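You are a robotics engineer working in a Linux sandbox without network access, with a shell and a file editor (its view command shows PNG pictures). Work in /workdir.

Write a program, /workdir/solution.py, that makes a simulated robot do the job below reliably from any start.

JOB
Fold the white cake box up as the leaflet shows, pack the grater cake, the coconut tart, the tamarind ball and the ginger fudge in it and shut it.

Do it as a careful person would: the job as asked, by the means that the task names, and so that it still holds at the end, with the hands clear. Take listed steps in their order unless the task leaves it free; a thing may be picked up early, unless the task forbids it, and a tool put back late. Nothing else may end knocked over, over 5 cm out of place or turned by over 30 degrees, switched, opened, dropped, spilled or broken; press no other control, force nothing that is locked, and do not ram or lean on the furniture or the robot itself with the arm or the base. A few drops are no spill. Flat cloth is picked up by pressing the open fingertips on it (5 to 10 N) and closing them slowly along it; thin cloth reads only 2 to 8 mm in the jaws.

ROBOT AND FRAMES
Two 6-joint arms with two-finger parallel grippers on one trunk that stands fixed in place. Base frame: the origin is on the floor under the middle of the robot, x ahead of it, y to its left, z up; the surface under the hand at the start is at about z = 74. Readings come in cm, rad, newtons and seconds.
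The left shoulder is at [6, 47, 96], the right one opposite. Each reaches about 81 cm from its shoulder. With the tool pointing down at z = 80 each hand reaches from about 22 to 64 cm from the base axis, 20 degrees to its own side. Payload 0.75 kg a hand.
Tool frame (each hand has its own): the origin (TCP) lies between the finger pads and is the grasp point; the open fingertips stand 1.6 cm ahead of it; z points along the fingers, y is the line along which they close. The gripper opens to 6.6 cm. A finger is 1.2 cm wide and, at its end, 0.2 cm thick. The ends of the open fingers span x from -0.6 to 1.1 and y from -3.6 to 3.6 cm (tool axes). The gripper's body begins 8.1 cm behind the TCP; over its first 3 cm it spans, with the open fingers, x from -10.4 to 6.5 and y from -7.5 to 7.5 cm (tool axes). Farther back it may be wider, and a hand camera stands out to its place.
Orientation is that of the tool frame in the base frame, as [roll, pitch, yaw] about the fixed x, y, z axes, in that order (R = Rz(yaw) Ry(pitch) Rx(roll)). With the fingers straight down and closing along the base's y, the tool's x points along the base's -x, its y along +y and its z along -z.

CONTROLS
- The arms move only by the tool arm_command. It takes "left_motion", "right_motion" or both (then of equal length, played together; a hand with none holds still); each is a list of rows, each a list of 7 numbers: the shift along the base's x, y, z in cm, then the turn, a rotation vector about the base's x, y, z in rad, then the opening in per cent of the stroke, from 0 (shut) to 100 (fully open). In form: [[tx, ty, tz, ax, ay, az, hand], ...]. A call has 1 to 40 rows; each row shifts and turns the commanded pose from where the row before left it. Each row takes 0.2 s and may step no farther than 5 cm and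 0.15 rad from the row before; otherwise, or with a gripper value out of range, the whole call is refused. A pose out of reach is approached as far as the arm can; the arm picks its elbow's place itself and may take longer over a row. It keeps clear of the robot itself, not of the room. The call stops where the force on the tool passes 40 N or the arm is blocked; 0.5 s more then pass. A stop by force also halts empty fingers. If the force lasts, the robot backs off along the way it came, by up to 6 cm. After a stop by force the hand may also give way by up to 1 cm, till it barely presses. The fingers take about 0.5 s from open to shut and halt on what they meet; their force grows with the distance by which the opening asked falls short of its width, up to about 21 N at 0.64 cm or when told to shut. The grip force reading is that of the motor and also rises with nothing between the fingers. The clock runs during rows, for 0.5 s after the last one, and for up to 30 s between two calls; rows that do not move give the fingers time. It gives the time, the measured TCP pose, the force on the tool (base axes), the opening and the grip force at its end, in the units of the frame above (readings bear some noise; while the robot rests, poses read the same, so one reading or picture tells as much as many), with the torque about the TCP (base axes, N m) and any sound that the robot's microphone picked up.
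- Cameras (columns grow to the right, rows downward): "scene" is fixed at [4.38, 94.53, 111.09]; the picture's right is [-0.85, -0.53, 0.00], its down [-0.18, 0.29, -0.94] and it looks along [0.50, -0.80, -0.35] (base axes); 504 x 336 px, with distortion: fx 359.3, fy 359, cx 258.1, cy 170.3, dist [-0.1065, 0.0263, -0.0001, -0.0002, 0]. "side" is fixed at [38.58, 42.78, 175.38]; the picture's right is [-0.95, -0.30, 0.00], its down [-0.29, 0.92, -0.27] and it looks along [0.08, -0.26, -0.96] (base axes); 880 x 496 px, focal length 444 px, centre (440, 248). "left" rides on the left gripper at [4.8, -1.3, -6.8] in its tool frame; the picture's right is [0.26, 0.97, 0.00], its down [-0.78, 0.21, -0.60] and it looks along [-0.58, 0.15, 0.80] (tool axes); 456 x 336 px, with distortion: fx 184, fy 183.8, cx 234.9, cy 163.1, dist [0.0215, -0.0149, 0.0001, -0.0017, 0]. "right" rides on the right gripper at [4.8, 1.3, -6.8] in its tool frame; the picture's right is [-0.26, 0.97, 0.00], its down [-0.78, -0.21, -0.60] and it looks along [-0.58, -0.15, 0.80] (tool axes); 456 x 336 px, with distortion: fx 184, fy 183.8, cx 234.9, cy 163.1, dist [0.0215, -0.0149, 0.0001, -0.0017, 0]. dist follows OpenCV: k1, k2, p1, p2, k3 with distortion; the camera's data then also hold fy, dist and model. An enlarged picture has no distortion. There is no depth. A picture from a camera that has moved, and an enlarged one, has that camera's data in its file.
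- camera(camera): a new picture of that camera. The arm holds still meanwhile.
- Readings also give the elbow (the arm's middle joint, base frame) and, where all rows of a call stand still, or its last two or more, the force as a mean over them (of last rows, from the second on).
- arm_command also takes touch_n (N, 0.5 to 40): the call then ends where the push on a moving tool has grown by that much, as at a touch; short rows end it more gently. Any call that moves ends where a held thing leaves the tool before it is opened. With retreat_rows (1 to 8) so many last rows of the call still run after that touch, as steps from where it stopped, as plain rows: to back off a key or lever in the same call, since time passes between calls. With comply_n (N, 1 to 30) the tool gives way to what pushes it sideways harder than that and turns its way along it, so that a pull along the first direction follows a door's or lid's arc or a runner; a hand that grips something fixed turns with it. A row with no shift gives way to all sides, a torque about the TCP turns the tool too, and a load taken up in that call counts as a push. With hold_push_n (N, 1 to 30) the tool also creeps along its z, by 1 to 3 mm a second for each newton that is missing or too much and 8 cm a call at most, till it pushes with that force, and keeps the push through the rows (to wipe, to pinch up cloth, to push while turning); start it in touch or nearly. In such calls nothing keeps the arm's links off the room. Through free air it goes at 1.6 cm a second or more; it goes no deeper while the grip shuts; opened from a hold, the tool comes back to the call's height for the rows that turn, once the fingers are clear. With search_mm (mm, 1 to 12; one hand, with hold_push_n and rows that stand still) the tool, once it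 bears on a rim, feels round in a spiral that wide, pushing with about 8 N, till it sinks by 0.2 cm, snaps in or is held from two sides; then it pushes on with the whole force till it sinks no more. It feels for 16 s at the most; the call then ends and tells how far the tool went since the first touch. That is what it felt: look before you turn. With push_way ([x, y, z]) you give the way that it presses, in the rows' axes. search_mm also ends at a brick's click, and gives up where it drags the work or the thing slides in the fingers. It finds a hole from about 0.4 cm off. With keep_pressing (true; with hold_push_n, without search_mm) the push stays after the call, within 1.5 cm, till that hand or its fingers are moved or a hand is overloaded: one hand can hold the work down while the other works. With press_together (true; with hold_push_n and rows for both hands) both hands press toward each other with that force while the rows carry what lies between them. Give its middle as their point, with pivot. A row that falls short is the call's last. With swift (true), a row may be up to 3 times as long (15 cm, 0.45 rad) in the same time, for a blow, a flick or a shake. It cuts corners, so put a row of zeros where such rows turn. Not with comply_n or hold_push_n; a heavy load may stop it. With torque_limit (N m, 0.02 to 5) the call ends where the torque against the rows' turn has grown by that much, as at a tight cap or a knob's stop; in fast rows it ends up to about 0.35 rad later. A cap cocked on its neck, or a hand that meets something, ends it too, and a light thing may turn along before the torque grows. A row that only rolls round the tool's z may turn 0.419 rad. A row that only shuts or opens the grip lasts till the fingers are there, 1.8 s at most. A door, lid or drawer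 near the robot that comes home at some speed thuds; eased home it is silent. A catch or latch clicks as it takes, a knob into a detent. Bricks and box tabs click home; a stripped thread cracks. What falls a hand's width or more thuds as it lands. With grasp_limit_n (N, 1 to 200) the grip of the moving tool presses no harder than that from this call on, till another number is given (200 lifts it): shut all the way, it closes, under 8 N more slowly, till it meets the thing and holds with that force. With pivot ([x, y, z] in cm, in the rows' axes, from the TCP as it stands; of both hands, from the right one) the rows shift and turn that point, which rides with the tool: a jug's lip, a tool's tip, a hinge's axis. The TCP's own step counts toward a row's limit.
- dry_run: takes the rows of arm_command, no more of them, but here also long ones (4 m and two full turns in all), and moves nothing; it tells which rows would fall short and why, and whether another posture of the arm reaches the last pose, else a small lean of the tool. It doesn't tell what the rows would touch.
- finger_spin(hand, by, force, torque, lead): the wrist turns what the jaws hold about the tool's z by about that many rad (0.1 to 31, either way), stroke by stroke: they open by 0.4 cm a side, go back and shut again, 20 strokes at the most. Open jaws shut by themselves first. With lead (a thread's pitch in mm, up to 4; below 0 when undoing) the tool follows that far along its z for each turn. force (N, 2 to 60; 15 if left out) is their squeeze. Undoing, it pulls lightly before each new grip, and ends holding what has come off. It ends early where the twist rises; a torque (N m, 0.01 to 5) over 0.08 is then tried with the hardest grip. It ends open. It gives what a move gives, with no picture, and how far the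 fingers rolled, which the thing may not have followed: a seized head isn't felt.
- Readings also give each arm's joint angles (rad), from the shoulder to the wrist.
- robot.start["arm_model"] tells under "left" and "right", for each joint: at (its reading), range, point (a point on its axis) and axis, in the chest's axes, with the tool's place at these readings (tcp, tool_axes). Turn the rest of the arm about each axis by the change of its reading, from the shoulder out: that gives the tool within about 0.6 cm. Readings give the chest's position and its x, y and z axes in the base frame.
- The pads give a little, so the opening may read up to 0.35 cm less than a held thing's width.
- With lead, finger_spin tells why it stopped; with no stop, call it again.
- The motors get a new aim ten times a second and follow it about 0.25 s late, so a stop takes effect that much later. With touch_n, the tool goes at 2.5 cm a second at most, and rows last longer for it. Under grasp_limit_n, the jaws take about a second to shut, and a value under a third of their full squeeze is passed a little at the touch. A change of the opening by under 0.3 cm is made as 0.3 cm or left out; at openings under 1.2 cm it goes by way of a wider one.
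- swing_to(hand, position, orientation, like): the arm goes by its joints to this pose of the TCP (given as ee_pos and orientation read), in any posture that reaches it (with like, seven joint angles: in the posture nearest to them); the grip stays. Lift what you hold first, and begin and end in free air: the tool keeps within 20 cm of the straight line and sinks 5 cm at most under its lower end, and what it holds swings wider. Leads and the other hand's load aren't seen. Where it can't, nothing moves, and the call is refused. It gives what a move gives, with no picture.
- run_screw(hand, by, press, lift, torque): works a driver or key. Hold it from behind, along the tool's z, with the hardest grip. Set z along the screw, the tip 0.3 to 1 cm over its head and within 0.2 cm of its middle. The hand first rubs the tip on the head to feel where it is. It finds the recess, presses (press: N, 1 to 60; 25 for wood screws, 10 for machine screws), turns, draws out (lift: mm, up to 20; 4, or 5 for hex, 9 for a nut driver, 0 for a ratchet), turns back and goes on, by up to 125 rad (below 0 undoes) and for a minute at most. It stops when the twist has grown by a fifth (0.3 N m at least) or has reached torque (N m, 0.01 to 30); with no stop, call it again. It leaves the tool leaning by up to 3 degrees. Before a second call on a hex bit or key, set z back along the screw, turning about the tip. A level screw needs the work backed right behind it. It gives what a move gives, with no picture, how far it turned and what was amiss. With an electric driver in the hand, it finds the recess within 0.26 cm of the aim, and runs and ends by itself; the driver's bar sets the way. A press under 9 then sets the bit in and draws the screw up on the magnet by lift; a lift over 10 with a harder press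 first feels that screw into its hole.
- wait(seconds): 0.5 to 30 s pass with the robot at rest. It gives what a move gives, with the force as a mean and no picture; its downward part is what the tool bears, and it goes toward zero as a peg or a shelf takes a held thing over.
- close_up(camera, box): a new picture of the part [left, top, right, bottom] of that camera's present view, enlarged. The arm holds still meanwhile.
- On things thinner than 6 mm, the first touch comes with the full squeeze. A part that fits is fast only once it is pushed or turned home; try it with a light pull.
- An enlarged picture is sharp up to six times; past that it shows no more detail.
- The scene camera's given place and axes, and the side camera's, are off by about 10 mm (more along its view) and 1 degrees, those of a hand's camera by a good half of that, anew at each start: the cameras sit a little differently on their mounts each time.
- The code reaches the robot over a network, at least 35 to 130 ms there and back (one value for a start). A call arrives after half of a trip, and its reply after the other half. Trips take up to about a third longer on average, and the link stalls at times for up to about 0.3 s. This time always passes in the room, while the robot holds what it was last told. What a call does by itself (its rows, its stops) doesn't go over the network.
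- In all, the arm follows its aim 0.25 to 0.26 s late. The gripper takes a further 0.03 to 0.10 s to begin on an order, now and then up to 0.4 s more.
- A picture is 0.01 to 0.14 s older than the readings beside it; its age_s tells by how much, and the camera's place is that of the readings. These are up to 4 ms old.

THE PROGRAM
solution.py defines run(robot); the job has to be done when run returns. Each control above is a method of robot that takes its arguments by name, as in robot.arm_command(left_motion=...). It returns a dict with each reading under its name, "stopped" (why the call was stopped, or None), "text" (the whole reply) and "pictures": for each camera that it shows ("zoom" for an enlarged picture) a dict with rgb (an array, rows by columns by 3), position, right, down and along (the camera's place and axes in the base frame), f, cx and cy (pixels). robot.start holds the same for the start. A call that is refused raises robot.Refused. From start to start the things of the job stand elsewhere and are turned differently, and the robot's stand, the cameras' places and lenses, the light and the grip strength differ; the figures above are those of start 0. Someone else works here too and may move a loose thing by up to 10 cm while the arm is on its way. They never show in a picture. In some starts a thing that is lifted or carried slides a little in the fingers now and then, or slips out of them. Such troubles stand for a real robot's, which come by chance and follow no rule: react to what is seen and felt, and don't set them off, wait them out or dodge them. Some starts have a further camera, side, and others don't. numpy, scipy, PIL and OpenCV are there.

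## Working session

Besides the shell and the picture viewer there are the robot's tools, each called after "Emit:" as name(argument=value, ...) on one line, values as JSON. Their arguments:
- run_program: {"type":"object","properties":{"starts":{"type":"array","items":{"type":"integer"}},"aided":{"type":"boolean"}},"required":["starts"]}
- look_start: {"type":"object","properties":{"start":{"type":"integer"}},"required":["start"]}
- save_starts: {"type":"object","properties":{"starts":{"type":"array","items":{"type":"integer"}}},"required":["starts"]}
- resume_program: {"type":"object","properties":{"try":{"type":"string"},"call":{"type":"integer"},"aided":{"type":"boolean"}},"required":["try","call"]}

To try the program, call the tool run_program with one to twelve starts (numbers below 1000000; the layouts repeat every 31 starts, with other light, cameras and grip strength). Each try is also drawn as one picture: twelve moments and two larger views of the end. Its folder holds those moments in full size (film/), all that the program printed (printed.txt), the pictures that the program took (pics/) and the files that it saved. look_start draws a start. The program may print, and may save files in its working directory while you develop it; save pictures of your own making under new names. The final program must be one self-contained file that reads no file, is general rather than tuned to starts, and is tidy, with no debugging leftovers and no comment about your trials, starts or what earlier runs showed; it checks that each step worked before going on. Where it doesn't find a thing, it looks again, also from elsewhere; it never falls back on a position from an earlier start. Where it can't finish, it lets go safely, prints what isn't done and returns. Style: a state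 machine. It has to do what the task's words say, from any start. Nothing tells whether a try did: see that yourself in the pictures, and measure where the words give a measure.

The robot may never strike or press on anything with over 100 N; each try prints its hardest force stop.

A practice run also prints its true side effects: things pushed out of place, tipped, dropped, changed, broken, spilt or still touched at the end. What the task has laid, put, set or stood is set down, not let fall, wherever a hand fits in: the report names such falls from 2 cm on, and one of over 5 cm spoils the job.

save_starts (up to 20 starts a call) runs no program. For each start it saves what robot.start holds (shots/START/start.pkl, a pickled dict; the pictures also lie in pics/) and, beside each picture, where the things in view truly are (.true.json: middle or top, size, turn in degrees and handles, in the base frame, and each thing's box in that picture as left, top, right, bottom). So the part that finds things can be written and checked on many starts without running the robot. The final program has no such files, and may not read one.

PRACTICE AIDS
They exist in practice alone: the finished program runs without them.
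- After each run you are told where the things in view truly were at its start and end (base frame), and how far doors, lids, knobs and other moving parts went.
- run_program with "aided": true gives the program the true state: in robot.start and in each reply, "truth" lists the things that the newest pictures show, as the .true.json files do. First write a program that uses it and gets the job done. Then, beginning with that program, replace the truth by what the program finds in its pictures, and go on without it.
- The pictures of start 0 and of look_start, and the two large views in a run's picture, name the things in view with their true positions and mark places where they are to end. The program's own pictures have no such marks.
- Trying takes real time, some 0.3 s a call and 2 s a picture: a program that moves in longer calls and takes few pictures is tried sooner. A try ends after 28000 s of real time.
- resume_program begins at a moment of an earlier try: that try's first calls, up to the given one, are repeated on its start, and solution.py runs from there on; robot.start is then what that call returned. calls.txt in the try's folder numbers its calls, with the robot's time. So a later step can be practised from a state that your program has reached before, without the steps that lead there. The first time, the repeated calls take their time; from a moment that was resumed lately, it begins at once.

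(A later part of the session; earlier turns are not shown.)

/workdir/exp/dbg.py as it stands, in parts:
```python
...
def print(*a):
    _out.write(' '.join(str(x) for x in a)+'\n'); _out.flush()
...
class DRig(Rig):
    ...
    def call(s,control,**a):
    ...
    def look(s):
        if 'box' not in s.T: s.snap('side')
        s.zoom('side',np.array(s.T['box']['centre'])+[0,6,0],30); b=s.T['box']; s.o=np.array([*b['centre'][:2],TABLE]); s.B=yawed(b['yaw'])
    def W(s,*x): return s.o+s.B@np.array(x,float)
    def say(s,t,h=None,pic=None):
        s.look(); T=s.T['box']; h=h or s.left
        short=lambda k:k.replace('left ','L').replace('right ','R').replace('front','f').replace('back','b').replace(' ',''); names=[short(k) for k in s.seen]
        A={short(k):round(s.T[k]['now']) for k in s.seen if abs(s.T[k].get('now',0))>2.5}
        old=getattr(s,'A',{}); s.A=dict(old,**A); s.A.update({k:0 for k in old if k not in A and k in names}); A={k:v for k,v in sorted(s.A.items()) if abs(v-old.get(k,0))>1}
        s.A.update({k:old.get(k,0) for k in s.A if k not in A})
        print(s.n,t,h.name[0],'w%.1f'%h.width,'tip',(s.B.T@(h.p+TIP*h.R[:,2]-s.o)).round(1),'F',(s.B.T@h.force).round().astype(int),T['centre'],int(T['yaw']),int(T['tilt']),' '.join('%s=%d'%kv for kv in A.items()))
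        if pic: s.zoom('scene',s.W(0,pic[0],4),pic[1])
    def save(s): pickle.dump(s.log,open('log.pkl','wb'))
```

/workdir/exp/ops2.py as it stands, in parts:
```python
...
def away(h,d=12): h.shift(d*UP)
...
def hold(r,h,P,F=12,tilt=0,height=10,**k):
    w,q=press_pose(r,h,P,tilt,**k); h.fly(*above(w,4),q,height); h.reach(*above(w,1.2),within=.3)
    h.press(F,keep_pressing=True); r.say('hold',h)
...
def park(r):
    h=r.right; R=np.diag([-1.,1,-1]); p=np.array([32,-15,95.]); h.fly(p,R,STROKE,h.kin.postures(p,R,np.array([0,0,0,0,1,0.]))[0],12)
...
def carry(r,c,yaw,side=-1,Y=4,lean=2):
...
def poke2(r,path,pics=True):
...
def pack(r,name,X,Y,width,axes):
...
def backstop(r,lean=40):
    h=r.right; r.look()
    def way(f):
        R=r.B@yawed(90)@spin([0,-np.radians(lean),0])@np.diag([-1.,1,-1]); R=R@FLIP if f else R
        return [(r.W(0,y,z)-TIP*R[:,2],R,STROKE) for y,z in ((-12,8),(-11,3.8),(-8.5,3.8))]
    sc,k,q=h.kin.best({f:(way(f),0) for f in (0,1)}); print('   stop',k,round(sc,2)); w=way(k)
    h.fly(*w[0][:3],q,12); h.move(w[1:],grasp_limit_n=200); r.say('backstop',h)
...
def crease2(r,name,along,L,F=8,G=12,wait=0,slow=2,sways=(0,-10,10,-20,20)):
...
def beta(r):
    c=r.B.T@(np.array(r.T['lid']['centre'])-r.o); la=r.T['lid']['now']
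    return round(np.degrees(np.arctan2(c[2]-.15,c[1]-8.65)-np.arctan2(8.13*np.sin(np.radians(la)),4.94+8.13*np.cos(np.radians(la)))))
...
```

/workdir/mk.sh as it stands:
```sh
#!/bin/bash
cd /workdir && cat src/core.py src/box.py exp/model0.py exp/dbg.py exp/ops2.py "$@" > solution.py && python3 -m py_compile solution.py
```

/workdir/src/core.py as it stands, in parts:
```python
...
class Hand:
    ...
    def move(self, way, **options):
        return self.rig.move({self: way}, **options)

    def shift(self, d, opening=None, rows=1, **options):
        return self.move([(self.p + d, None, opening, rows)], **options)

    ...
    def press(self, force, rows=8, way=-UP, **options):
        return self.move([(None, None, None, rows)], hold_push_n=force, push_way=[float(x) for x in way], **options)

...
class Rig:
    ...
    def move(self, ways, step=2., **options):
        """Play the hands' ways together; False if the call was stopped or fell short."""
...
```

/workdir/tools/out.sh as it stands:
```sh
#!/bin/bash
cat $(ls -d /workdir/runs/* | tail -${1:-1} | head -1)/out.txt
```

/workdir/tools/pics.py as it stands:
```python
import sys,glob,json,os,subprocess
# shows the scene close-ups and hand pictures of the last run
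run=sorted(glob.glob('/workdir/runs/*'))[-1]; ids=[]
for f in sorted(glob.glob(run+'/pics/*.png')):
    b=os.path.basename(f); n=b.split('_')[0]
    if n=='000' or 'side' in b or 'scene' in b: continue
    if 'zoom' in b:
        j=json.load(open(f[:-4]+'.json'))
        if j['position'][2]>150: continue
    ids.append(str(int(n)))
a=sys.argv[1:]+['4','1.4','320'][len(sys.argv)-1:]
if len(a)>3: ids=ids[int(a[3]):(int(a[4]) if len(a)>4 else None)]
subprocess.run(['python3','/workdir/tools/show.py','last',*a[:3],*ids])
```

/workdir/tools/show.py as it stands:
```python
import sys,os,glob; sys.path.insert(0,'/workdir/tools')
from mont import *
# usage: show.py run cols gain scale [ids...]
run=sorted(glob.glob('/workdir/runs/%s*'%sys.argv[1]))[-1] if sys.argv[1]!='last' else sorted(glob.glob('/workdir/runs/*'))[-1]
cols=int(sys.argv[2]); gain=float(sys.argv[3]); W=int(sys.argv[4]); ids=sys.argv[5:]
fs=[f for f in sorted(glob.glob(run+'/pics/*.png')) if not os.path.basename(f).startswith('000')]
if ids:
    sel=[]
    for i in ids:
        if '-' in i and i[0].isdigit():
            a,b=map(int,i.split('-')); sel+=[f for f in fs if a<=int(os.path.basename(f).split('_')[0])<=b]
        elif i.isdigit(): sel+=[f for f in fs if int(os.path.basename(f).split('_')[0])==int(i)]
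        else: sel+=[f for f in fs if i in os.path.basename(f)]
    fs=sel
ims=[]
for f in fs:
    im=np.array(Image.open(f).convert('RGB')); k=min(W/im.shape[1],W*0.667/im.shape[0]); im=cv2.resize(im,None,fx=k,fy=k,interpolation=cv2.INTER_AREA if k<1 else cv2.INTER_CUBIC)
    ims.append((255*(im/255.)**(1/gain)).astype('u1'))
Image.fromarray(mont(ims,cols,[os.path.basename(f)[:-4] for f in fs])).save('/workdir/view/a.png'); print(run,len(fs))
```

View /workdir/view/a.png

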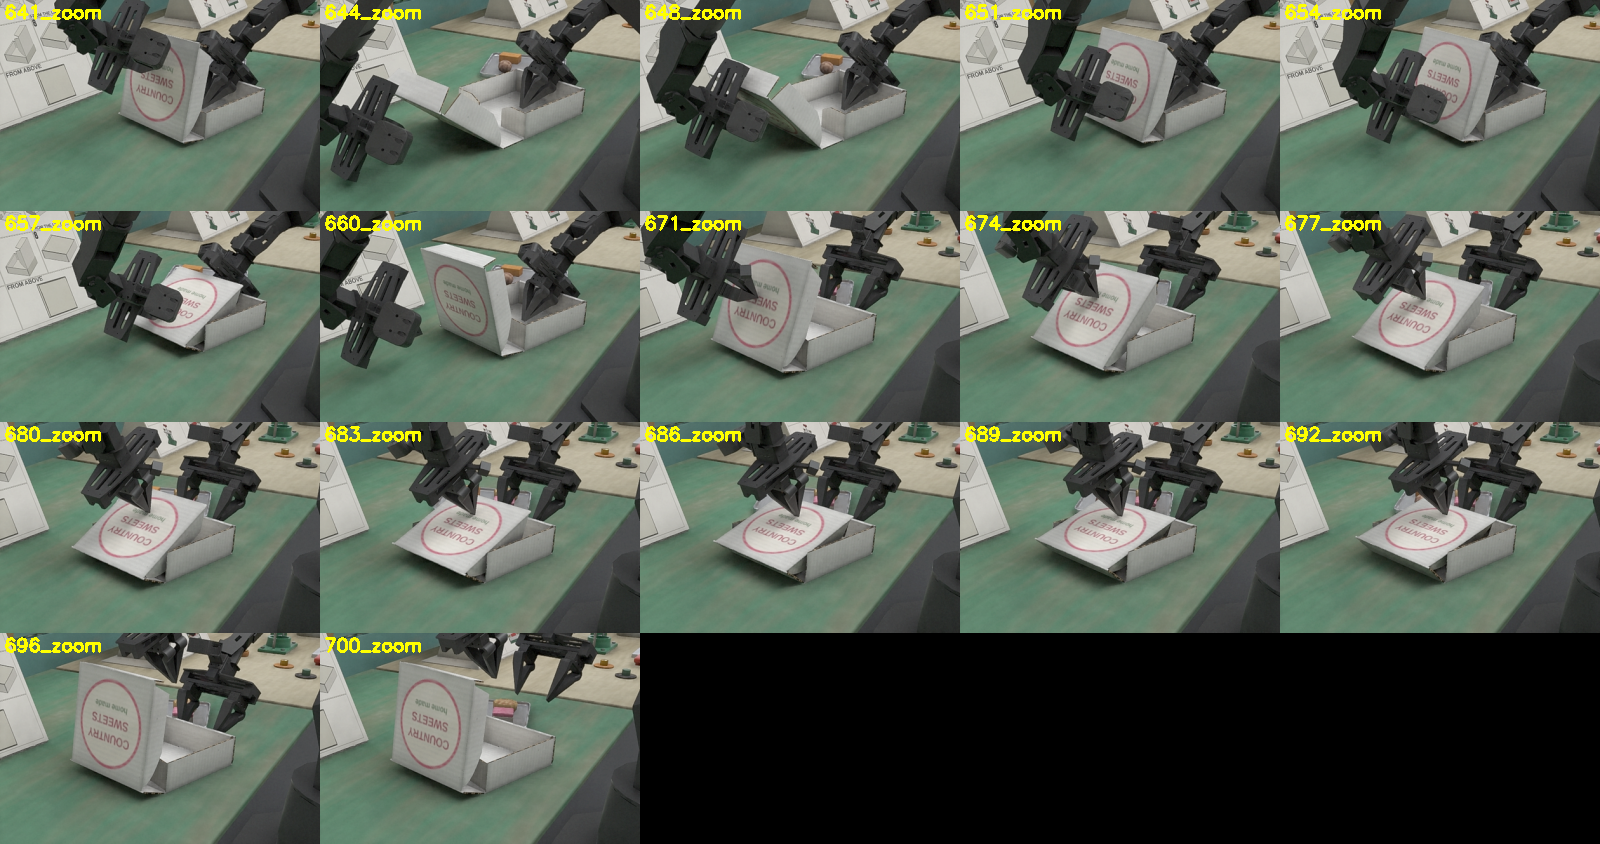

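```bash
cd /workdir && for f in e56 e57 e58 e59 e60 e61 e62; do echo "== $f"; cat exp/$f.py; done; for r in 083 084 085 086; do echo "== $r"; head -c 2500 runs/${r}*/out.txt; done
```

```text
== e56
def run(robot):
    r=DRig(robot); r.look(); h=r.left; h.opening=4; h.shift(-8*h.R[:,2])
    carry(r,(39.5,17),-16,Y=0); away(h,4); r.say('start')
    he=lambda Y:(Y-13.59)*np.sin(np.radians(r.T['lid']['now']))+.15
    catch(r,180,7.66,-24.5,4.1,he(24.5),D=2.3); away(h,5); r.say('')
    catch(r,0,7.66,24.5,4.1,he(24.5),D=2.3); away(h,5); r.say('')
    catch(r,270,29.86,0,3.97,he(33.8),D=2.2); away(h,5); r.say('')
    flatten(r,270,29.86,0,3.97,a0=72,end=172,F=10,over=1.)
    r.say('end',pic=(20,18))
    r.save()
== e57
def run(robot):
    r=DRig(robot); r.look(); h=r.left; h.opening=4; h.shift(-8*h.R[:,2])
    carry(r,(37,11),-16,Y=0); away(h,8); h.move([(r.W(0,26,18),None,None)],step=4)
    hold(r,r.right,r.W(0,0,.3),F=10,tilt=20,height=14)
    catch2(r,'lid flap',0,3.97,lift=32); away(h,5); r.say('',pic=(15,20))
    catch2(r,'right lid wing',23,4.1); away(h,5); r.say('')
    catch2(r,'left lid wing',23,4.1); away(h,5); r.say('',pic=(15,20))
    r.save()
== e58
def run(robot):
    r=DRig(robot); r.look(); h=r.left; h.opening=3.5; r.right.opening=0
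    r.right.press(10,4,keep_pressing=True)
    flatten(r,270,29.86,0,3.97,a0=60,end=172,F=10,over=1.); away(h,5); r.say('',pic=(20,16))
    flatten(r,180,7.66,-23,4.1,a0=62,end=172,F=10,over=1.); away(h,5); r.say('')
    flatten(r,0,7.66,23,4.1,a0=62,end=172,F=10,over=1.,sways=(0,-10,10,-20,20,-30,30)); away(h,5); r.say('',pic=(20,16))
    r.save()
== e59
def run(robot):
    r=DRig(robot); r.look(); h=r.left; h.opening=4; r.right.opening=0
    r.right.press(10,4,keep_pressing=True)
    fold(r,'left lid wing',22,4.1); away(h,5); r.say('')
    fold(r,'right lid wing',22,4.1); away(h,5); r.say('',pic=(20,16))
    r.save()
== e60
def run(robot):
    r=DRig(robot); r.look(); h=r.left; h.opening=4.5; r.right.opening=0
    r.right.press(10,4,keep_pressing=True)
    crease(r,'right lid wing',22,4.1); away(h,5); r.say('')
    crease(r,'left lid wing',22,4.1); away(h,5); r.say('',pic=(20,16))
    r.save()
== e61
def run(robot):
    r=DRig(robot); r.look(); h=r.left; h.opening=4; r.right.opening=0
    r.right.press(10,4,keep_pressing=True)
    r.T.setdefault('left lid wing',{'now':72}); r.T.setdefault('lid flap',{'now':96})
    crease(r,'left lid wing',22,4.1,F=9); away(h,5); r.say('')
    raise_lid(r); swing(r,[(8,42),(35,48),(60,48),(78,45)])
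    r.save()
== e62
def run(robot):
    r=DRig(robot); r.look(); h=r.left; h.opening=4; r.right.opening=0
    r.right.press(10,4,keep_pressing=True)
    poke(r,[(0,4,1.4,46),(3,15,2.5,50),(8,45,4,55),(13,68,7,55),(14,70,11,55),(35,60,11,55),(60,52,11,55),(80,45,11,55)])
    r.save()
== 083
   carry 0 0.25
10 carried l w3.0 tip [-8.1  0.1  8.7] F [-2  2 -7] [39.6, 17.6, 74.2] -11 0 Lbear=77 Lside=90 Rbear=78 Rside=90 fwall=90 innerwall=99 lid=12 walltop=80
12 start l w3.0 tip [-8.1  0.1 12.7] F [-1  0 -6] [39.6, 17.6, 74.2] -11 0 
   plan (-20, -20, 1) 0.11 [ 0.3  1.1  0.7 -0.3  1.8 -1.6]
16 ready [3.7 0.1 0.7] l w6.6 tip [ 8.4 24.4  2.1] F [21 -2 -6] [39.6, 17.6, 74.2] -11 0 
18 shut [ 1.1 -0.1  1.7] l w0.8 tip [ 9.8 24.7  1.8] F [ 1 -1  4] [38.6, 17.5, 74.5] -10 0 Rlidwing=42 bwall=-3 lid=3
20 rolled [-0.9  0.1  1.9] l w0.3 tip [ 6.1 22.9  1.8] F [ 1 -1  7] [43.9, 17.6, 74.5] -2 0 Rlidwing=137
24 free l w3.5 tip [ 7.2 21.8  6. ] F [10 -3 -5] [43.7, 16.6, 74.2] 4 0 Rlidwing=76 bwall=0 lid=8
26  l w3.5 tip [ 7.4 21.7 11. ] F [-2  2 -7] [43.7, 16.6, 74.2] 4 0 
   plan (20, 20, 0) 0.14 [ 0.7  0.1  2.6 -1.   0.7  0.1]
30 ready [ 3.7 -0.   0.5] l w6.6 tip [-8.4 24.5  1.9] F [-6  2  6] [43.7, 16.6, 74.2] 4 0 
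32 shut [ 1.1 -0.   1.7] l w0.9 tip [-10.   24.4   1.9] F [-1  1  0] [44.5, 16.4, 74.4] 2 1 Llidwing=28 bwall=-3 lid=0
  ! 33 stopped in row 7 (left hand): the held thing left the tool; the commanded pose is now the measured one
34 rolled [0.1 0.2 1.3] l w0.0 tip [-11.   25.1   1.3] F [ 9 -3 -5] [47.0, 16.4, 74.2] 4 0 Llidwing=12 bwall=0
38 free l w3.5 tip [-9.3 22.7  7.8] F [-1  1 -7] [47.0, 16.5, 74.2] 4 1 lid=6
40  l w3.5 tip [-9.2 22.6 12.8] F [-2  2 -6] [47.0, 16.5, 74.2] 4 1 
   plan (0, 0, 1) 0.25 [-0.3  0.4  1.9  0.5  1.  -0.6]
47 ready [3.5 0.1 0.6] l w6.6 tip [ 0.1 30.6  2. ] F [ 2  0 -6] [47.0, 16.3, 74.2] 4 0 
49 shut [1.3 0.2 1.9] l w0.8 tip [-0.3 32.3  2.1] F [-3 -2  0] [47.6, 15.0, 74.2] 4 0 lidflap=29
51 rolled [-1.1  0.2  2.3] l w0.2 tip [ 1.1 27.3  2.2] F [-11   6   9] [46.9, 17.9, 74.5] 6 1 lid=3 lidflap=140
55 free l w3.4 tip [ 0.2 28.4  7.4] F [-2  1 -7] [47.6, 16.3, 74.2] 6 0 lid=6 lidflap=76
57  l w3.4 tip [ 0.4 28.3 12.5] F [-2  0 -6] [47.6, 16.3, 74.2] 6 0 
   plan (0, 0) 0.25 [ 0.1  0.4  1.9 -0.2  0.9 -2.8]
63 flat [-3.   0.3  0.4] l w3.1 tip [ 0.4 28.8  0.3] F [-12   4  12] [48.4, 12.8, 74.3] 7 0 Lfear=90 lid=0 lidflap=80
65 free l w3.9 tip [-0.2 31.5  6. ] F [-2  0 -6] [48.4, 14.8, 74.2] 7 0 lid=8 lidflap=75
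66 end l w3.9 tip [-0.2 31.5  6. ] F [-2  0 -6] [48.4, 14.8, 74.2] 7 0 
== 084
   carry 0 0.25
10 carried l w3.0 tip [-8.3 -0.   8.7] F [-1  1 -6] [37.1, 11.5, 74.2] -12 0 Lbear=77 Lside=90 Rbear=78 Rside=90 fwall=90 innerwall=99 lid=12 walltop=80
   press (35, 270) 0.15
16 hold r w0.0 tip [0.2 0.4 1.1] F [ -5 -14  15] [37.2, 11.8, 74.1] -12 0 
   plan (0, 0, 1) 0.25 [-0.   0.4  1.9  0.3  0.9 -0.4]
20 ready [ 3.4 -0.  -2.5] l w6.6 tip [-0.1 30.   2.4] F [3 2 5] [37.3, 11.9, 74.1] -12 0 
22 shut [0.8 0.  1.1] l w0.5 tip [-0.1 29.4  4.8] F [-3 -2 -6] [37.4, 12.1, 74.1] -12 0 lid=16 lidflap=50
24 rolled [-0.3  0.2  1.4] l w0.2 tip [ 0.8 28.4  4.7] F [-6  7  6] [37.2, 12.2, 74.1] -11 0 lid=14 lidflap=136
27 lifted l w0.2 tip [ 0.4 24.  13. ] F [-9  9  4] [37.4, 12.1, 74.1] -12 0 lid=48 lidflap=78
31 free l w3.5 tip [ 0.4 25.1 13.7] F [-1  2 -6] [37.3, 12.1, 74.1] -11 0 lid=15 lidflap=73
33  l w3.5 tip [ 0.5 25.  18.6] F [-2  2 -6] [37.3, 12.1, 74.1] -11 0 
   plan (10, 0, 1) 0.15 [ 0.3  1.   0.8 -0.   1.8 -1.3]
39 ready [ 3.6 -0.1 -2.4] l w6.6 tip [ 8.3 23.   1.5] F [19 -2 -5] [37.3, 12.2, 74.1] -11 0 
41 shut [ 1.1 -0.1  1.3] l w0.7 tip [ 9.1 22.1  3.8] F [ 3  1 -7] [37.1, 12.3, 74.2] -10 0 Rlidwing=49
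43 rolled [-1.2  0.5  2. ] l w0.7 tip [ 6.8 20.9  4. ] F [ 2 -4  3] [37.3, 12.9, 74.1] -10 0 Rlidwing=123 lid=8
47 free l w3.5 tip [ 8.7 20.7  9.4] F [-3  2 -5] [37.5, 13.0, 74.1] -11 0 Rlidwing=64 lid=10
49  l w3.5 tip [ 8.8 20.7 14.4] F [-3  1 -6] [37.5, 13.0, 74.1] -11 0 
   plan (-30, -30, 1) 0.15 [ 0.   0.1  2.7  1.5  0.4 -0.2]
  ! 52 stopped in row 5 (left hand): the force on the tool passed its limit at 47 N (the readings are from after the 
  ! 53 stopped in row 2 (left hand): the force on the tool passed its limit at 48 N (the readings are from after the 
54 ready [ 4.4  0.1 -1.6] l w6.6 tip [-9.  23.   1.4] F [-5  2 12] [37.5, 13.1, 74.1] -11 0 
56 shut [1.1 0.  1. ] l w0.8 tip [-10.3  22.5   2.7] F [-3  3 -7] [38.1, 12.6, 74.2] -14 0 Lfear=90 Llidwing=45 lid=5
58 rolled [-1.   0.4  1.2] l w0.7 tip [-6.9 23.5  2.5] F [-11   2   5] [37.8, 12.6, 74.1] -11 0 Llidwing=125 lid=3 lidflap=61
62 free l w3.5 tip [-8.8 24.5  8.8] F [-2 -2 -8] [37.9, 12.6, 74.2] -11 0 Llidwing=67
64  l w3.5 tip [-8.7 24.6 13.8] F [-1 -2 -7] [37.9, 12.6, 74.2] -11 0 
== 085
   plan (0, 1) 0.25 [ 0.2  0.4  2.  -0.2  0.8  0.2]
9 flat [-2.5  0.1  0.7] l w3.3 tip [ 0.1 25.5  0.5] F [-1  3 12] [38.1, 13.0, 74.1] -11 0 Llidwing=67 Lside=90 Rbear=78 Rlidwing=64 Rside=90 fwall=90 innerwall=98 lidflap=172 walltop=81
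11 free l w4.0 tip [ 0.  29.4  6.1] F [-2  1 -6] [38.1, 13.0, 74.1] -11 0 Lbear=76 lid=5 lidflap=96
13  l w4.0 tip [ 0.1 29.4 11. ] F [-2  0 -7] [38.1, 13.0, 74.1] -11 0 
   plan (-10, 0) 0.23 [ 0.4  0.5  1.7 -0.3  0.8  1.9]
21 flat [-2.3 -0.2  0.8] l w3.4 tip [ 6.5 22.2  0.6] F [ 6  0 14] [37.4, 13.8, 74.2] -6 0 Rlidwing=93 lid=0
23 free l w3.9 tip [10.1 21.4  5.7] F [-1  0 -8] [37.3, 13.9, 74.2] -6 0 Rlidwing=64 lid=7
25  l w3.9 tip [10.3 21.4 10.7] F [-1  0 -6] [37.3, 13.9, 74.2] -6 0 
   plan (0, 0) 0.25 [ 0.3  0.2  2.3  0.   0.9 -1.4]
31 flat [-3.2  0.   0.5] l w3.1 tip [-6.3 22.7  0.4] F [-12   2  15] [38.3, 13.6, 74.2] -12 0 Llidwing=90 lid=0
33 free l w3.9 tip [-10.6  22.1   6.2] F [-3  1 -7] [38.2, 13.8, 74.2] -11 1 Lfear=90 Llidwing=55 lid=6
35  l w3.9 tip [-10.5  22.   11.2] F [-1  0 -7] [38.2, 13.8, 74.2] -11 1 
== 086
   plan (10, 10, 0) 0.21 [ 0.6  0.   2.5 -0.8  0.5 -0.4]
7 ready [ 2.8 -0.   0.5] l w6.6 tip [-7.4 21.8  2.1] F [-7  2  4] [38.2, 13.8, 74.2] -11 0 Lfear=90 Llidwing=55 Lside=90 Rbear=78 Rside=90 fwall=90 innerwall=98 lid=6 lidflap=96 walltop=81
9 shut [0.8 0.  1.8] l w0.2 tip [-7.7 22.   2.3] F [11 -5 -6] [38.0, 13.9, 74.3] -10 1 Llidwing=69
12 rolled [-1.3  0.8  1.2] l w0.2 tip [-6.3 23.   1.1] F [-16  12   6] [38.2, 13.6, 74.1] -11 0 Lbear=76 Llidwing=139 lid=0
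14 fork [-1.4 -1.2  1.7] l w4.5 tip [-5.6 20.7  1.8] F [-10   2   2] [38.6, 13.5, 74.2] -14 0 Llidwing=85 lid=6
16 down [-1.9 -0.   0.7] l w4.5 tip [-5.6 21.8  0.7] F [-9  0  4] [38.8, 13.5, 74.2] -15 0 lid=0
18 flat [-2.3 -0.   0.3] l w4.4 tip [-5.3 21.8  0.3] F [-12   1  12] [38.8, 13.5, 74.2] -15 0 Llidwing=87
20 free l w4.5 tip [-8.8 21.6  7.6] F [-3  1 -7] [38.8, 13.5, 74.2] -15 0 Llidwing=72 lid=5
22  l w4.5 tip [-8.7 21.6 12.6] F [ 0  2 -8] [38.8, 13.5, 74.2] -15 0 
   plan (10, 10, 0) -0.09 [0.3 1.3 0.3 0.1 2.  1.6]
  ! 24 left  n: row 26 (row 26: joint 2 at its end (1 is at the shoulder); short by 0.3 cm and 0.052 rad)
  ! 26 stopped in row 2 (left hand): the force on the tool passed its limit at 40 N (the readings are from after the 
27 ready [ 3.9 -0.1 -0.6] l w6.3 tip [ 8.2 22.2  1.2] F [7 0 7] [38.9, 13.5, 74.2] -16 0 Rlidwing=64
29 shut [1.  0.1 1.5] l w0.2 tip [ 8.1 21.9  2.1] F [-6  0  0] [38.9, 13.5, 74.2] -16 0 
32 rolled [-0.9  1.1  1. ] l w0.2 tip [ 6.3 20.6  0.9] F [ 3 -7  9] [39.2, 13.7, 74.3] -15 1 Rlidwing=140
34 fork [-1.8 -1.1  0.1] l w4.5 tip [ 5.4 22.4  0.1] F [14  0 -4] [38.6, 13.8, 74.2] -11 1 Rlidwing=81 lid=0
36 down [-2.  -0.3  0.5] l w4.5 tip [ 5.7 21.7  0.5] F [15  2 -5] [38.5, 13.8, 74.2] -10 0 lid=4
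38 flat [-1.3  0.1  0.3] l w4.6 tip [ 5.9 21.4  0.2] F [-5  3 20] [38.5, 13.8, 74.2] -11 0 Rlidwing=78 lid=0
40 free l w4.5 tip [ 8.4 21.3  7.1] F [-3 -1 -6] [38.5, 13.8, 74.2] -11 0 Rlidwing=71 lid=7
42  l w4.5 tip [ 8.5 21.2 12.1] F [-3  1 -6] [38.5, 13.8, 74.2] -11 0 
```

```bash
cd /workdir && cat > exp/e72.py <<'EOF'
def run(robot):
    r=DRig(robot); r.look(); h=r.left; h.opening=0; r.right.opening=0
    r.right.press(10,4,keep_pressing=True); away(h,10)
    r.T.setdefault('left lid wing',{'now':90}); r.T.setdefault('right lid wing',{'now':84}); r.T.setdefault('lid flap',{'now':96})
    print(r.T['lid']['now'],beta(r))
    hold(r,h,r.W(0,22,.3),F=8,tilt=5,height=20); away(h,8); r.say('flattened',pic=(15,20)); print(beta(r))
    crease2(r,'right lid wing',22,4.1); crease2(r,'left lid wing',22,4.1); away(h,6); r.say('',pic=(15,20)); print(beta(r))
    poke2(r,[(34,5.5,46,1),(32,.5,46,1),(28.8,.5,46,5),(28,3.5,50,5),(21.7,9.3,55,6),(16.4,9.3,55,4),(12.2,10,55,4),(8.7,10,55,4),(14,10,55,4),(26,10,55,6)])
    print('MARK',r.n)
    away(r.right,10); park(r); away(h,12)
    carry(r,(34.5,10),-19,Y=0); away(h,8); h.move([(r.W(-8,25,25),None,None)],step=4)
    pack(r,'tamarind ball',3.3,2,3.3,None)
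    pack(r,'ginger fudge',-3.3,2.6,3,(0,180))
    pack(r,'grater cake',3.3,-3.8,4.2,(0,90,180,270))
    pack(r,'coconut tart',-3.1,-3.6,5.1,None); away(r.right,4)
    backstop(r); print('MARK',r.n)
    r.save()
EOF
./mk.sh exp/e72.py
```

```text
(no output)
```

Emit:
resume_program(try="092_start0", call=538, aided=true)

```text
start 0: the program ran to its end; ended at 1019 s after 120 calls; force stops 0; side effects: sweet box front is still touched; picture: runs/100_start0/film.png
truly, at the start (base frame, cm): white cake box middle [41.0, 19.8, 74.1], turned 17.0 degrees; grater cake middle [45.0, -8.2, 75.5], turned -69.0 degrees; white cake box inside top [41.0, 19.9, 74.3], turned 17.0 degrees; coconut tart middle [47.3, -15.9, 75.4], turned -73.0 degrees; tamarind ball middle [53.0, -5.7, 75.7], turned -73.0 degrees; ginger fudge middle [55.4, -13.4, 75.4], turned 7.0 degrees; white cake box left side middle [30.9, 16.7, 74.1], turned to 0.0 degrees (shut 90.0, open 0.0); white cake box left front ear middle [34.1, 5.9, 74.1], turned to -0.0 degrees (shut 90.0, open 0.0); white cake box front wall middle [44.2, 9.1, 74.1], turned to -0.0 degrees (shut 90.0, open 0.0); white cake box wall top middle [45.0, 6.4, 74.1], turned to -0.0 degrees (shut 90.0, open 0.0); white cake box left back ear middle [27.7, 27.3, 74.1], turned to 0.0 degrees (shut 90.0, open 0.0); cooling tray middle [50.2, -10.8, 74.6], turned -73.0 degrees; white cake box inner wall middle [45.8, 3.8, 74.1], turned to 0.0 degrees (shut 90.0, open 0.0); white cake box back wall middle [37.9, 30.4, 74.1], turned to -0.0 degrees (shut 90.0, open 0.0); white cake box right side middle [51.2, 22.8, 74.1], turned to 0.0 degrees (shut 90.0, open 0.0); white cake box right front ear middle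 [54.4, 12.0, 74.1], turned to -0.0 degrees (shut 90.0, open 0.0)
truly, at the end (base frame, cm): white cake box middle [35.5, 10.5, 74.1], turned -12.0 degrees; grater cake middle [38.0, 5.7, 75.4], turned -104.0 degrees; white cake box inside top [35.5, 10.6, 74.3], turned -12.0 degrees; coconut tart middle [32.2, 7.0, 75.3], turned -70.0 degrees; tamarind ball middle [39.3, 11.5, 75.6], turned -69.0 degrees; ginger fudge middle [33.4, 12.7, 75.3], turned 79.0 degrees; white cake box wall top middle [33.8, 2.3, 79.1], turned to 84.3 degrees (shut 90.0, open 0.0); white cake box front wall middle [33.7, 2.0, 76.6], turned to 89.5 degrees (shut 90.0, open 0.0); white cake box inner wall middle [33.9, 2.7, 76.7], turned to 94.8 degrees (shut 90.0, open 0.0); white cake box left front ear middle [28.6, 3.4, 76.7], turned to 89.6 degrees (shut 90.0, open 0.0); white cake box right side middle [43.5, 8.8, 76.6], turned to 90.0 degrees (shut 90.0, open 0.0); white cake box left side middle [27.5, 12.2, 76.6], turned to 89.0 degrees (shut 90.0, open 0.0); white cake box lid flap middle [41.2, 37.5, 83.0], turned to 95.9 degrees (shut 90.0, open 0.0); white cake box left back ear middle [31.9, 19.6, 76.6], turned to 93.4 degrees (shut 90.0, open 0.0); white cake box right back ear middle [42.5, 17.6, 76.6], turned to 87.0 degrees (shut 90.0, open 0.0); white cake box left lid wing middle [32.5, 32.2, 80.0], turned to 97.7 degrees (shut 90.0, open 0.0)
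truly, parts that move: white cake box left side turns from 90 (shut) to 0 (open) degrees: 0 at the start, 0 to 89 on the way, 89 at the end; white cake box left front ear turns from 90 (shut) to 0 (open) degrees: -0 at the start, -0 to 90.6 on the way, 89.6 at the end; white cake box front wall turns from 90 (shut) to 0 (open) degrees: -0 at the start, -0 to 90.5 on the way, 89.5 at the end; white cake box wall top turns from 90 (shut) to 0 (open) degrees: -0 at the start, -0 to 84.3 on the way, 84.3 at the end; white cake box left back ear turns from 90 (shut) to 0 (open) degrees: 0 at the start, 0 to 93.7 on the way, 93.4 at the end; white cake box inner wall turns from 90 (shut) to 0 (open) degrees: 0 at the start, 0 to 95 on the way, 94.8 at the end; white cake box back wall turns from 90 (shut) to 0 (open) degrees: -0 at the start, -0 to 63.6 on the way, 11.2 at the end; white cake box right side turns from 90 (shut) to 0 (open) degrees: 0 at the start, 0 to 90.7 on the way, 90 at the end
```

```bash
cd /workdir && tools/out.sh | grep -v "^[a-z]* [a-z]* {"; python3 tools/pics.py 5 1.4 320
```

```text
28.4 29
   press (5, 270) 0.21
9 hold l w0.0 tip [-0.5 21.9  0.2] F [ 0 -1 14] [40.2, 13.8, 74.1] -19 0 Lfear=90 Llidwing=90 Lside=89 Rlidwing=84 Rside=91 fwall=90 innerwall=95 lidflap=96 walltop=84
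11 flattened l w0.0 tip [-0.4 21.9  7.8] F [-2 -1 -6] [40.2, 13.8, 74.1] -19 0 lid=7
3
20 flat [-2.2 -0.7  0.9] l w3.2 tip [ 4.4 22.5  0.9] F [-1  0 16] [40.1, 14.0, 74.1] -18 0 Lbear=94 Rlidwing=172 lid=0
22 free l w4.0 tip [ 6.1 21.6  5.8] F [-3  1 -5] [39.9, 14.1, 74.1] -17 0 Rlidwing=98 lid=6
     right lid wing 98.0
29 flat [-3.5 -0.4  0.5] l w3.1 tip [-4.2 21.6  0.7] F [ 2 -1 14] [40.2, 13.8, 74.2] -20 0 Llidwing=172 lid=0
31 free l w4.0 tip [-8.3 22.2  6.8] F [-2 -1 -7] [40.2, 13.9, 74.1] -19 0 Llidwing=98 Rbear=87 lid=4
     left lid wing 97.9
33  l w4.0 tip [-8.2 22.3 12.8] F [-2  0 -7] [40.2, 13.9, 74.1] -19 0 
1
   plan (0, 0) 0.23 [-0.3  0.9  1.3  0.6  1.5  2.3]
40 poke (28.8, 0.5, 46, 5) l w0.0 tip [-0.  29.2  0.6] F [12 11 -6] [40.2, 13.9, 74.1] -19 0 
      beta 1
43 poke (28, 3.5, 50, 5) l w0.0 tip [-0.  28.5  3.7] F [-4  5 -3] [40.2, 13.9, 74.1] -19 0 lid=18
      beta 0
46 poke (21.7, 9.3, 55, 6) l w0.0 tip [-0.2 20.9  9.1] F [11  6 -6] [40.2, 13.9, 74.1] -20 0 lid=24
      beta 24
49 poke (16.4, 9.3, 55, 4) l w0.0 tip [-0.3 16.5  9.2] F [12  5 -5] [40.2, 13.9, 74.1] -20 0 lid=30
      beta 32
52 poke (12.2, 10, 55, 4) l w0.0 tip [-0.2 12.3 10. ] F [11  5 -6] [40.2, 13.9, 74.2] -20 0 lid=35
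      beta 49
55 poke (8.7, 10, 55, 4) l w0.0 tip [-0.2  8.6 10. ] F [13  4 -5] [40.3, 13.9, 74.1] -20 0 bwall=64 lid=44
      beta 64
58 poke (14, 10, 55, 4) l w0.0 tip [-0.4 13.8 10.1] F [-10  -4   2] [40.3, 13.9, 74.1] -20 0 lid=32
      beta 44
61 poke (26, 10, 55, 6) l w0.0 tip [-0.5 25.8 10. ] F [-11  -7   3] [40.3, 13.9, 74.1] -20 0 lid=17
      beta 19
MARK 62
   carry 0 0.04
73 carried l w3.0 tip [-8.2 -0.1  8.9] F [-1  2 -6] [34.6, 10.6, 74.1] -15 0 bwall=12 lid=12
   pack (75, 25, 1) 0.04
   grip 3.2 3.6
82 down r w3.2 tip [3.1 2.  1.3] F [1 2 3] [34.6, 10.6, 74.1] -15 0 
85 set r w4.0 tip [2.9 2.5 8.2] F [ 0  2 -6] [34.9, 10.4, 74.1] -15 0 
    [3.56 1.78 1.6 ]
   pack (7, 25, 0) 0.03
   grip 2.99 4.3
92 down r w3.0 tip [-3.2  2.6  1.1] F [0 3 3] [34.9, 10.4, 74.1] -15 0 
95 set r w3.8 tip [-3.4  3.   8. ] F [ 0  1 -5] [35.0, 10.4, 74.1] -15 0 
    [-2.43  1.73  1.3 ]
   pack (110, 20, 0) 0.18
   grip 4.01 1.3
102 down r w3.9 tip [ 2.9 -3.8  1.4] F [-1  1  5] [35.1, 10.3, 74.1] -14 0 
105 set r w4.8 tip [ 2.8 -3.2  8.1] F [ 0  0 -5] [35.3, 9.9, 74.1] -13 0 
    [ 3.42 -4.14  1.4 ]
   pack (77, 15, 0) 0.22
   grip 4.86 0.7
112 down r w4.7 tip [-3.2 -3.6  1.4] F [1 2 4] [35.3, 9.9, 74.1] -13 0 
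115 set r w5.5 tip [-3.2 -3.3  8.2] F [ 1  0 -6] [35.3, 9.9, 74.1] -13 0 
    [-2.47 -3.96  1.3 ]
   stop 0 0.13
120 backstop r w6.6 tip [-0.1 -9.2  3.8] F [-3 -7  4] [35.5, 10.5, 74.1] -12 0 
MARK 120
/workdir/runs/100_start0 11
```

View /workdir/view/a.png

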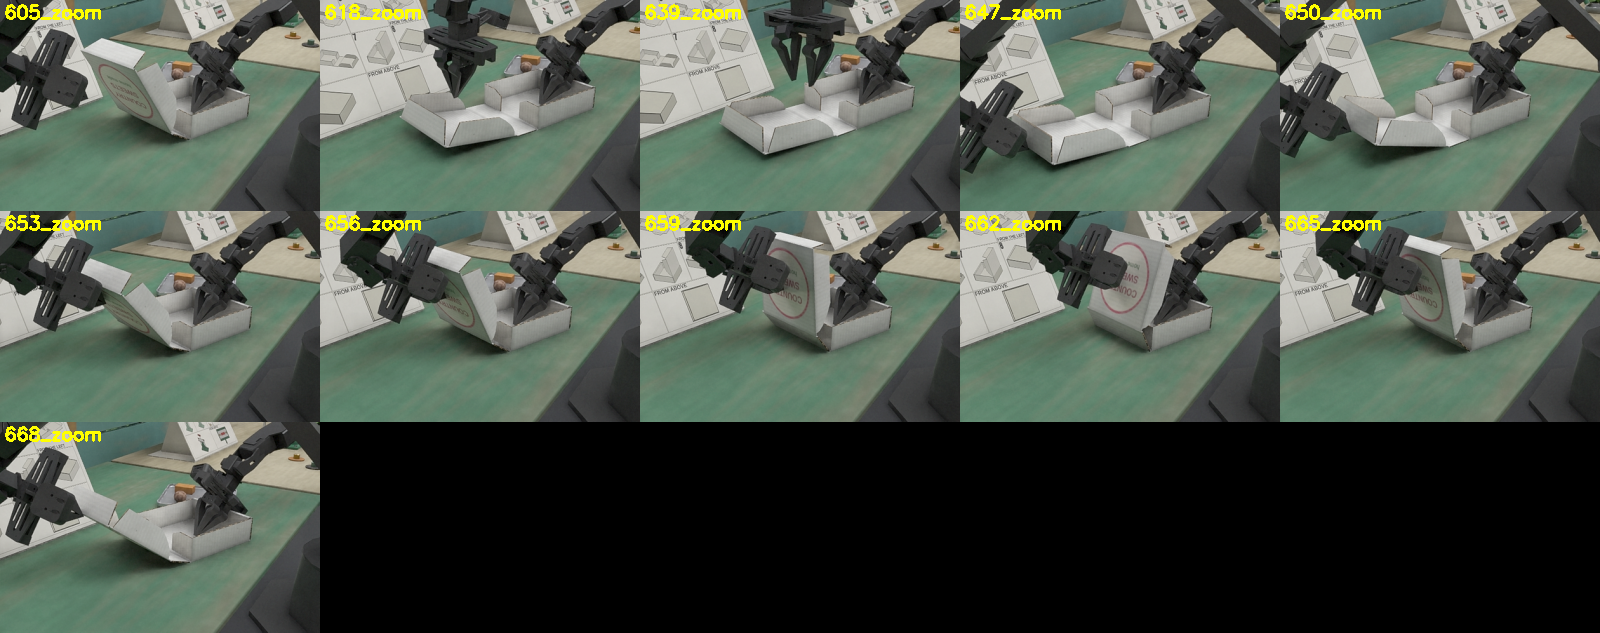

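```bash
cd /workdir && cat > exp/e73.py <<'EOF'
def run(robot):
    r=DRig(robot); r.look(); h=r.left; h.opening=3; r.right.opening=6.6
    r.T.setdefault('lid',{'now':12,'centre':[0,0,0]})
    poke2(r,[(34,9,55,1),(32,3.5,55,1),(25,4,55,5),(21.7,9,55,6),(16.4,9.3,55,4),(12.5,8.5,55,4),(10.3,7.4,55,4),(8.3,7.3,50,4),(6.5,7.3,45,4),(5,7.3,42,4),(3.2,7.1,38,4),(1.5,6.6,34,4),(-.5,6,30,4),(-2.5,5.4,25,4)])
    h.press(6,8); r.say('pressed',pic=(0,17)); print('MARK',r.n); away(h,8); r.say('off',pic=(0,17)); r.right.shift(r.B@[0,-4,6]); r.call('wait',seconds=20); r.say('end',pic=(0,17))
    r.save()
EOF
./mk.sh exp/e73.py
```

```text
(no output)
```

Emit:
resume_program(try="100_start0", call=658, aided=true)

```text
start 0: the program ran to its end; ended at 1070 s after 52 calls; force stops 0; side effects: sweet box lid is still touched; picture: runs/101_start0/film.png
truly, at the start (base frame, cm): white cake box middle [41.0, 19.8, 74.1], turned 17.0 degrees; grater cake middle [45.0, -8.2, 75.5], turned -69.0 degrees; white cake box inside top [41.0, 19.9, 74.3], turned 17.0 degrees; coconut tart middle [47.3, -15.9, 75.4], turned -73.0 degrees; tamarind ball middle [53.0, -5.7, 75.7], turned -73.0 degrees; ginger fudge middle [55.4, -13.4, 75.4], turned 7.0 degrees; white cake box left side middle [30.9, 16.7, 74.1], turned to 0.0 degrees (shut 90.0, open 0.0); white cake box left front ear middle [34.1, 5.9, 74.1], turned to -0.0 degrees (shut 90.0, open 0.0); white cake box front wall middle [44.2, 9.1, 74.1], turned to -0.0 degrees (shut 90.0, open 0.0); white cake box wall top middle [45.0, 6.4, 74.1], turned to -0.0 degrees (shut 90.0, open 0.0); white cake box left back ear middle [27.7, 27.3, 74.1], turned to 0.0 degrees (shut 90.0, open 0.0); cooling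 tray middle [50.2, -10.8, 74.6], turned -73.0 degrees; white cake box inner wall middle [45.8, 3.8, 74.1], turned to 0.0 degrees (shut 90.0, open 0.0); white cake box back wall middle [37.9, 30.4, 74.1], turned to -0.0 degrees (shut 90.0, open 0.0); white cake box right side middle [51.2, 22.8, 74.1], turned to 0.0 degrees (shut 90.0, open 0.0); white cake box right front ear middle [54.4, 12.0, 74.1], turned to -0.0 degrees (shut 90.0, open 0.0)
truly, at the end (base frame, cm): white cake box middle [35.4, 10.6, 74.1], turned -12.0 degrees; grater cake middle [38.0, 5.8, 75.4], turned -103.0 degrees; white cake box inside top [35.5, 10.8, 74.3], turned -12.0 degrees; coconut tart middle [32.2, 6.9, 75.3], turned -70.0 degrees; tamarind ball middle [39.2, 11.5, 75.6], turned -69.0 degrees; ginger fudge middle [33.4, 12.7, 75.3], turned 80.0 degrees; white cake box lid flap middle [34.3, 5.2, 85.7], turned to 95.1 degrees (shut 90.0, open 0.0); white cake box lid middle [35.9, 12.9, 83.3], turned to 65.2 degrees (shut 90.0, open 0.0); white cake box wall top middle [33.8, 2.5, 79.1], turned to 84.2 degrees (shut 90.0, open 0.0); white cake box front wall middle [33.7, 2.1, 76.6], turned to 89.4 degrees (shut 90.0, open 0.0); white cake box inner wall middle [33.8, 2.8, 76.7], turned to 94.9 degrees (shut 90.0, open 0.0); white cake box right lid wing middle [42.9, 10.1, 81.9], turned to 97.6 degrees (shut 90.0, open 0.0); white cake box left lid wing middle [28.4, 13.1, 81.9], turned to 97.6 degrees (shut 90.0, open 0.0); white cake box right side middle [43.4, 9.0, 76.6], turned to 90.0 degrees (shut 90.0, open 0.0); white cake box left side middle [27.4, 12.3, 76.6], turned to 89.6 degrees (shut 90.0, open 0.0); white cake box back wall middle [37.3, 19.4, 76.6], turned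 to 83.3 degrees (shut 90.0, open 0.0)
truly, parts that move: white cake box left side turns from 90 (shut) to 0 (open) degrees: 0 at the start, 0 to 89.6 on the way, 89.6 at the end; white cake box left front ear turns from 90 (shut) to 0 (open) degrees: -0 at the start, -0 to 89.6 on the way, 89.6 at the end; white cake box front wall turns from 90 (shut) to 0 (open) degrees: -0 at the start, -0 to 89.5 on the way, 89.4 at the end; white cake box wall top turns from 90 (shut) to 0 (open) degrees: -0 at the start, -0 to 84.3 on the way, 84.2 at the end; white cake box left back ear turns from 90 (shut) to 0 (open) degrees: 0 at the start, 0 to 93.7 on the way, 93.4 at the end; white cake box inner wall turns from 90 (shut) to 0 (open) degrees: 0 at the start, 0 to 95 on the way, 94.9 at the end; white cake box back wall turns from 90 (shut) to 0 (open) degrees: -0 at the start, -0 to 90.6 on the way, 83.3 at the end; white cake box right side turns from 90 (shut) to 0 (open) degrees: 0 at the start, 0 to 90.7 on the way, 90 at the end
```

```bash
cd /workdir && tools/out.sh | grep -v "^[a-z]* [a-z]* {"; python3 tools/pics.py 5 1.4 320
```

```text
   plan (0, 1) 0.25 [-0.3  0.6  1.8  0.8  1.4 -0.9]
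7 poke (25, 4, 55, 5) l w0.0 tip [-0.1 25.   3.8] F [ 9  4 -8] [35.5, 10.6, 74.1] -12 0 Llidwing=98 Lside=89 Rlidwing=98 Rside=90 bwall=14 fwall=89 innerwall=95 lid=14 lidflap=96 walltop=84
      beta 14
11 poke (21.7, 9, 55, 6) l w0.0 tip [ 0.1 21.7  9. ] F [ 9  3 -6] [35.5, 10.6, 74.1] -12 0 Lfear=90 lid=20
      beta 25
14 poke (16.4, 9.3, 55, 4) l w0.0 tip [ 0.1 16.4  9.2] F [10  3 -6] [35.5, 10.6, 74.1] -12 0 bwall=34 lid=29
      beta 34
17 poke (12.5, 8.5, 55, 4) l w0.0 tip [-0.  12.4  8.7] F [3 2 3] [35.5, 10.6, 74.1] -12 0 Rbear=87 bwall=47 lid=37
      beta 47
20 poke (10.3, 7.4, 55, 4) l w0.0 tip [ 0.1 10.2  7.5] F [-9  3  4] [35.5, 10.6, 74.1] -12 0 Lbear=93 bwall=61
      beta 61
23 poke (8.3, 7.3, 50, 4) l w0.0 tip [0.1 8.3 7.2] F [-1  2 -4] [35.5, 10.6, 74.1] -12 0 Rbear=89 bwall=77
      beta 77
26 poke (6.5, 7.3, 45, 4) l w0.0 tip [-0.1  6.5  7. ] F [-2  4 -5] [35.5, 10.6, 74.1] -12 0 bwall=90 lid=39
      beta 90
29 poke (5, 7.3, 42, 4) l w0.0 tip [0.1 4.9 7.3] F [-1  4 -5] [35.5, 10.6, 74.1] -12 0 lid=53
      beta 91
32 poke (3.2, 7.1, 38, 4) l w0.0 tip [0.1 3.1 7.2] F [-4  5  0] [35.5, 10.6, 74.1] -12 0 lid=64
      beta 91
35 poke (1.5, 6.6, 34, 4) l w0.0 tip [-0.   1.3  6.7] F [-8  6  4] [35.5, 10.6, 74.1] -12 0 lid=75
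      beta 91
38 poke (-0.5, 6, 30, 4) l w0.0 tip [-0.  -0.5  5.9] F [-8  6  4] [35.5, 10.6, 74.1] -12 0 lid=83
      beta 91
41 poke (-2.5, 5.4, 25, 4) l w0.0 tip [ 0.  -2.6  5.3] F [-9  7  3] [35.4, 10.6, 74.1] -12 0 lid=88
      beta 91
44 pressed l w0.0 tip [-0.  -2.9  4.4] F [-8  6 10] [35.5, 10.6, 74.1] -12 0 lid=92
MARK 45
47 off l w0.0 tip [-0.1 -2.6 11.6] F [-2  1 -7] [35.4, 10.6, 74.1] -12 0 bwall=84 lid=67
51 end l w0.0 tip [ 0.1 -2.9 12.2] F [ 1 -1 -3] [35.4, 10.6, 74.1] -12 0 lid=65
/workdir/runs/101_start0 15
```

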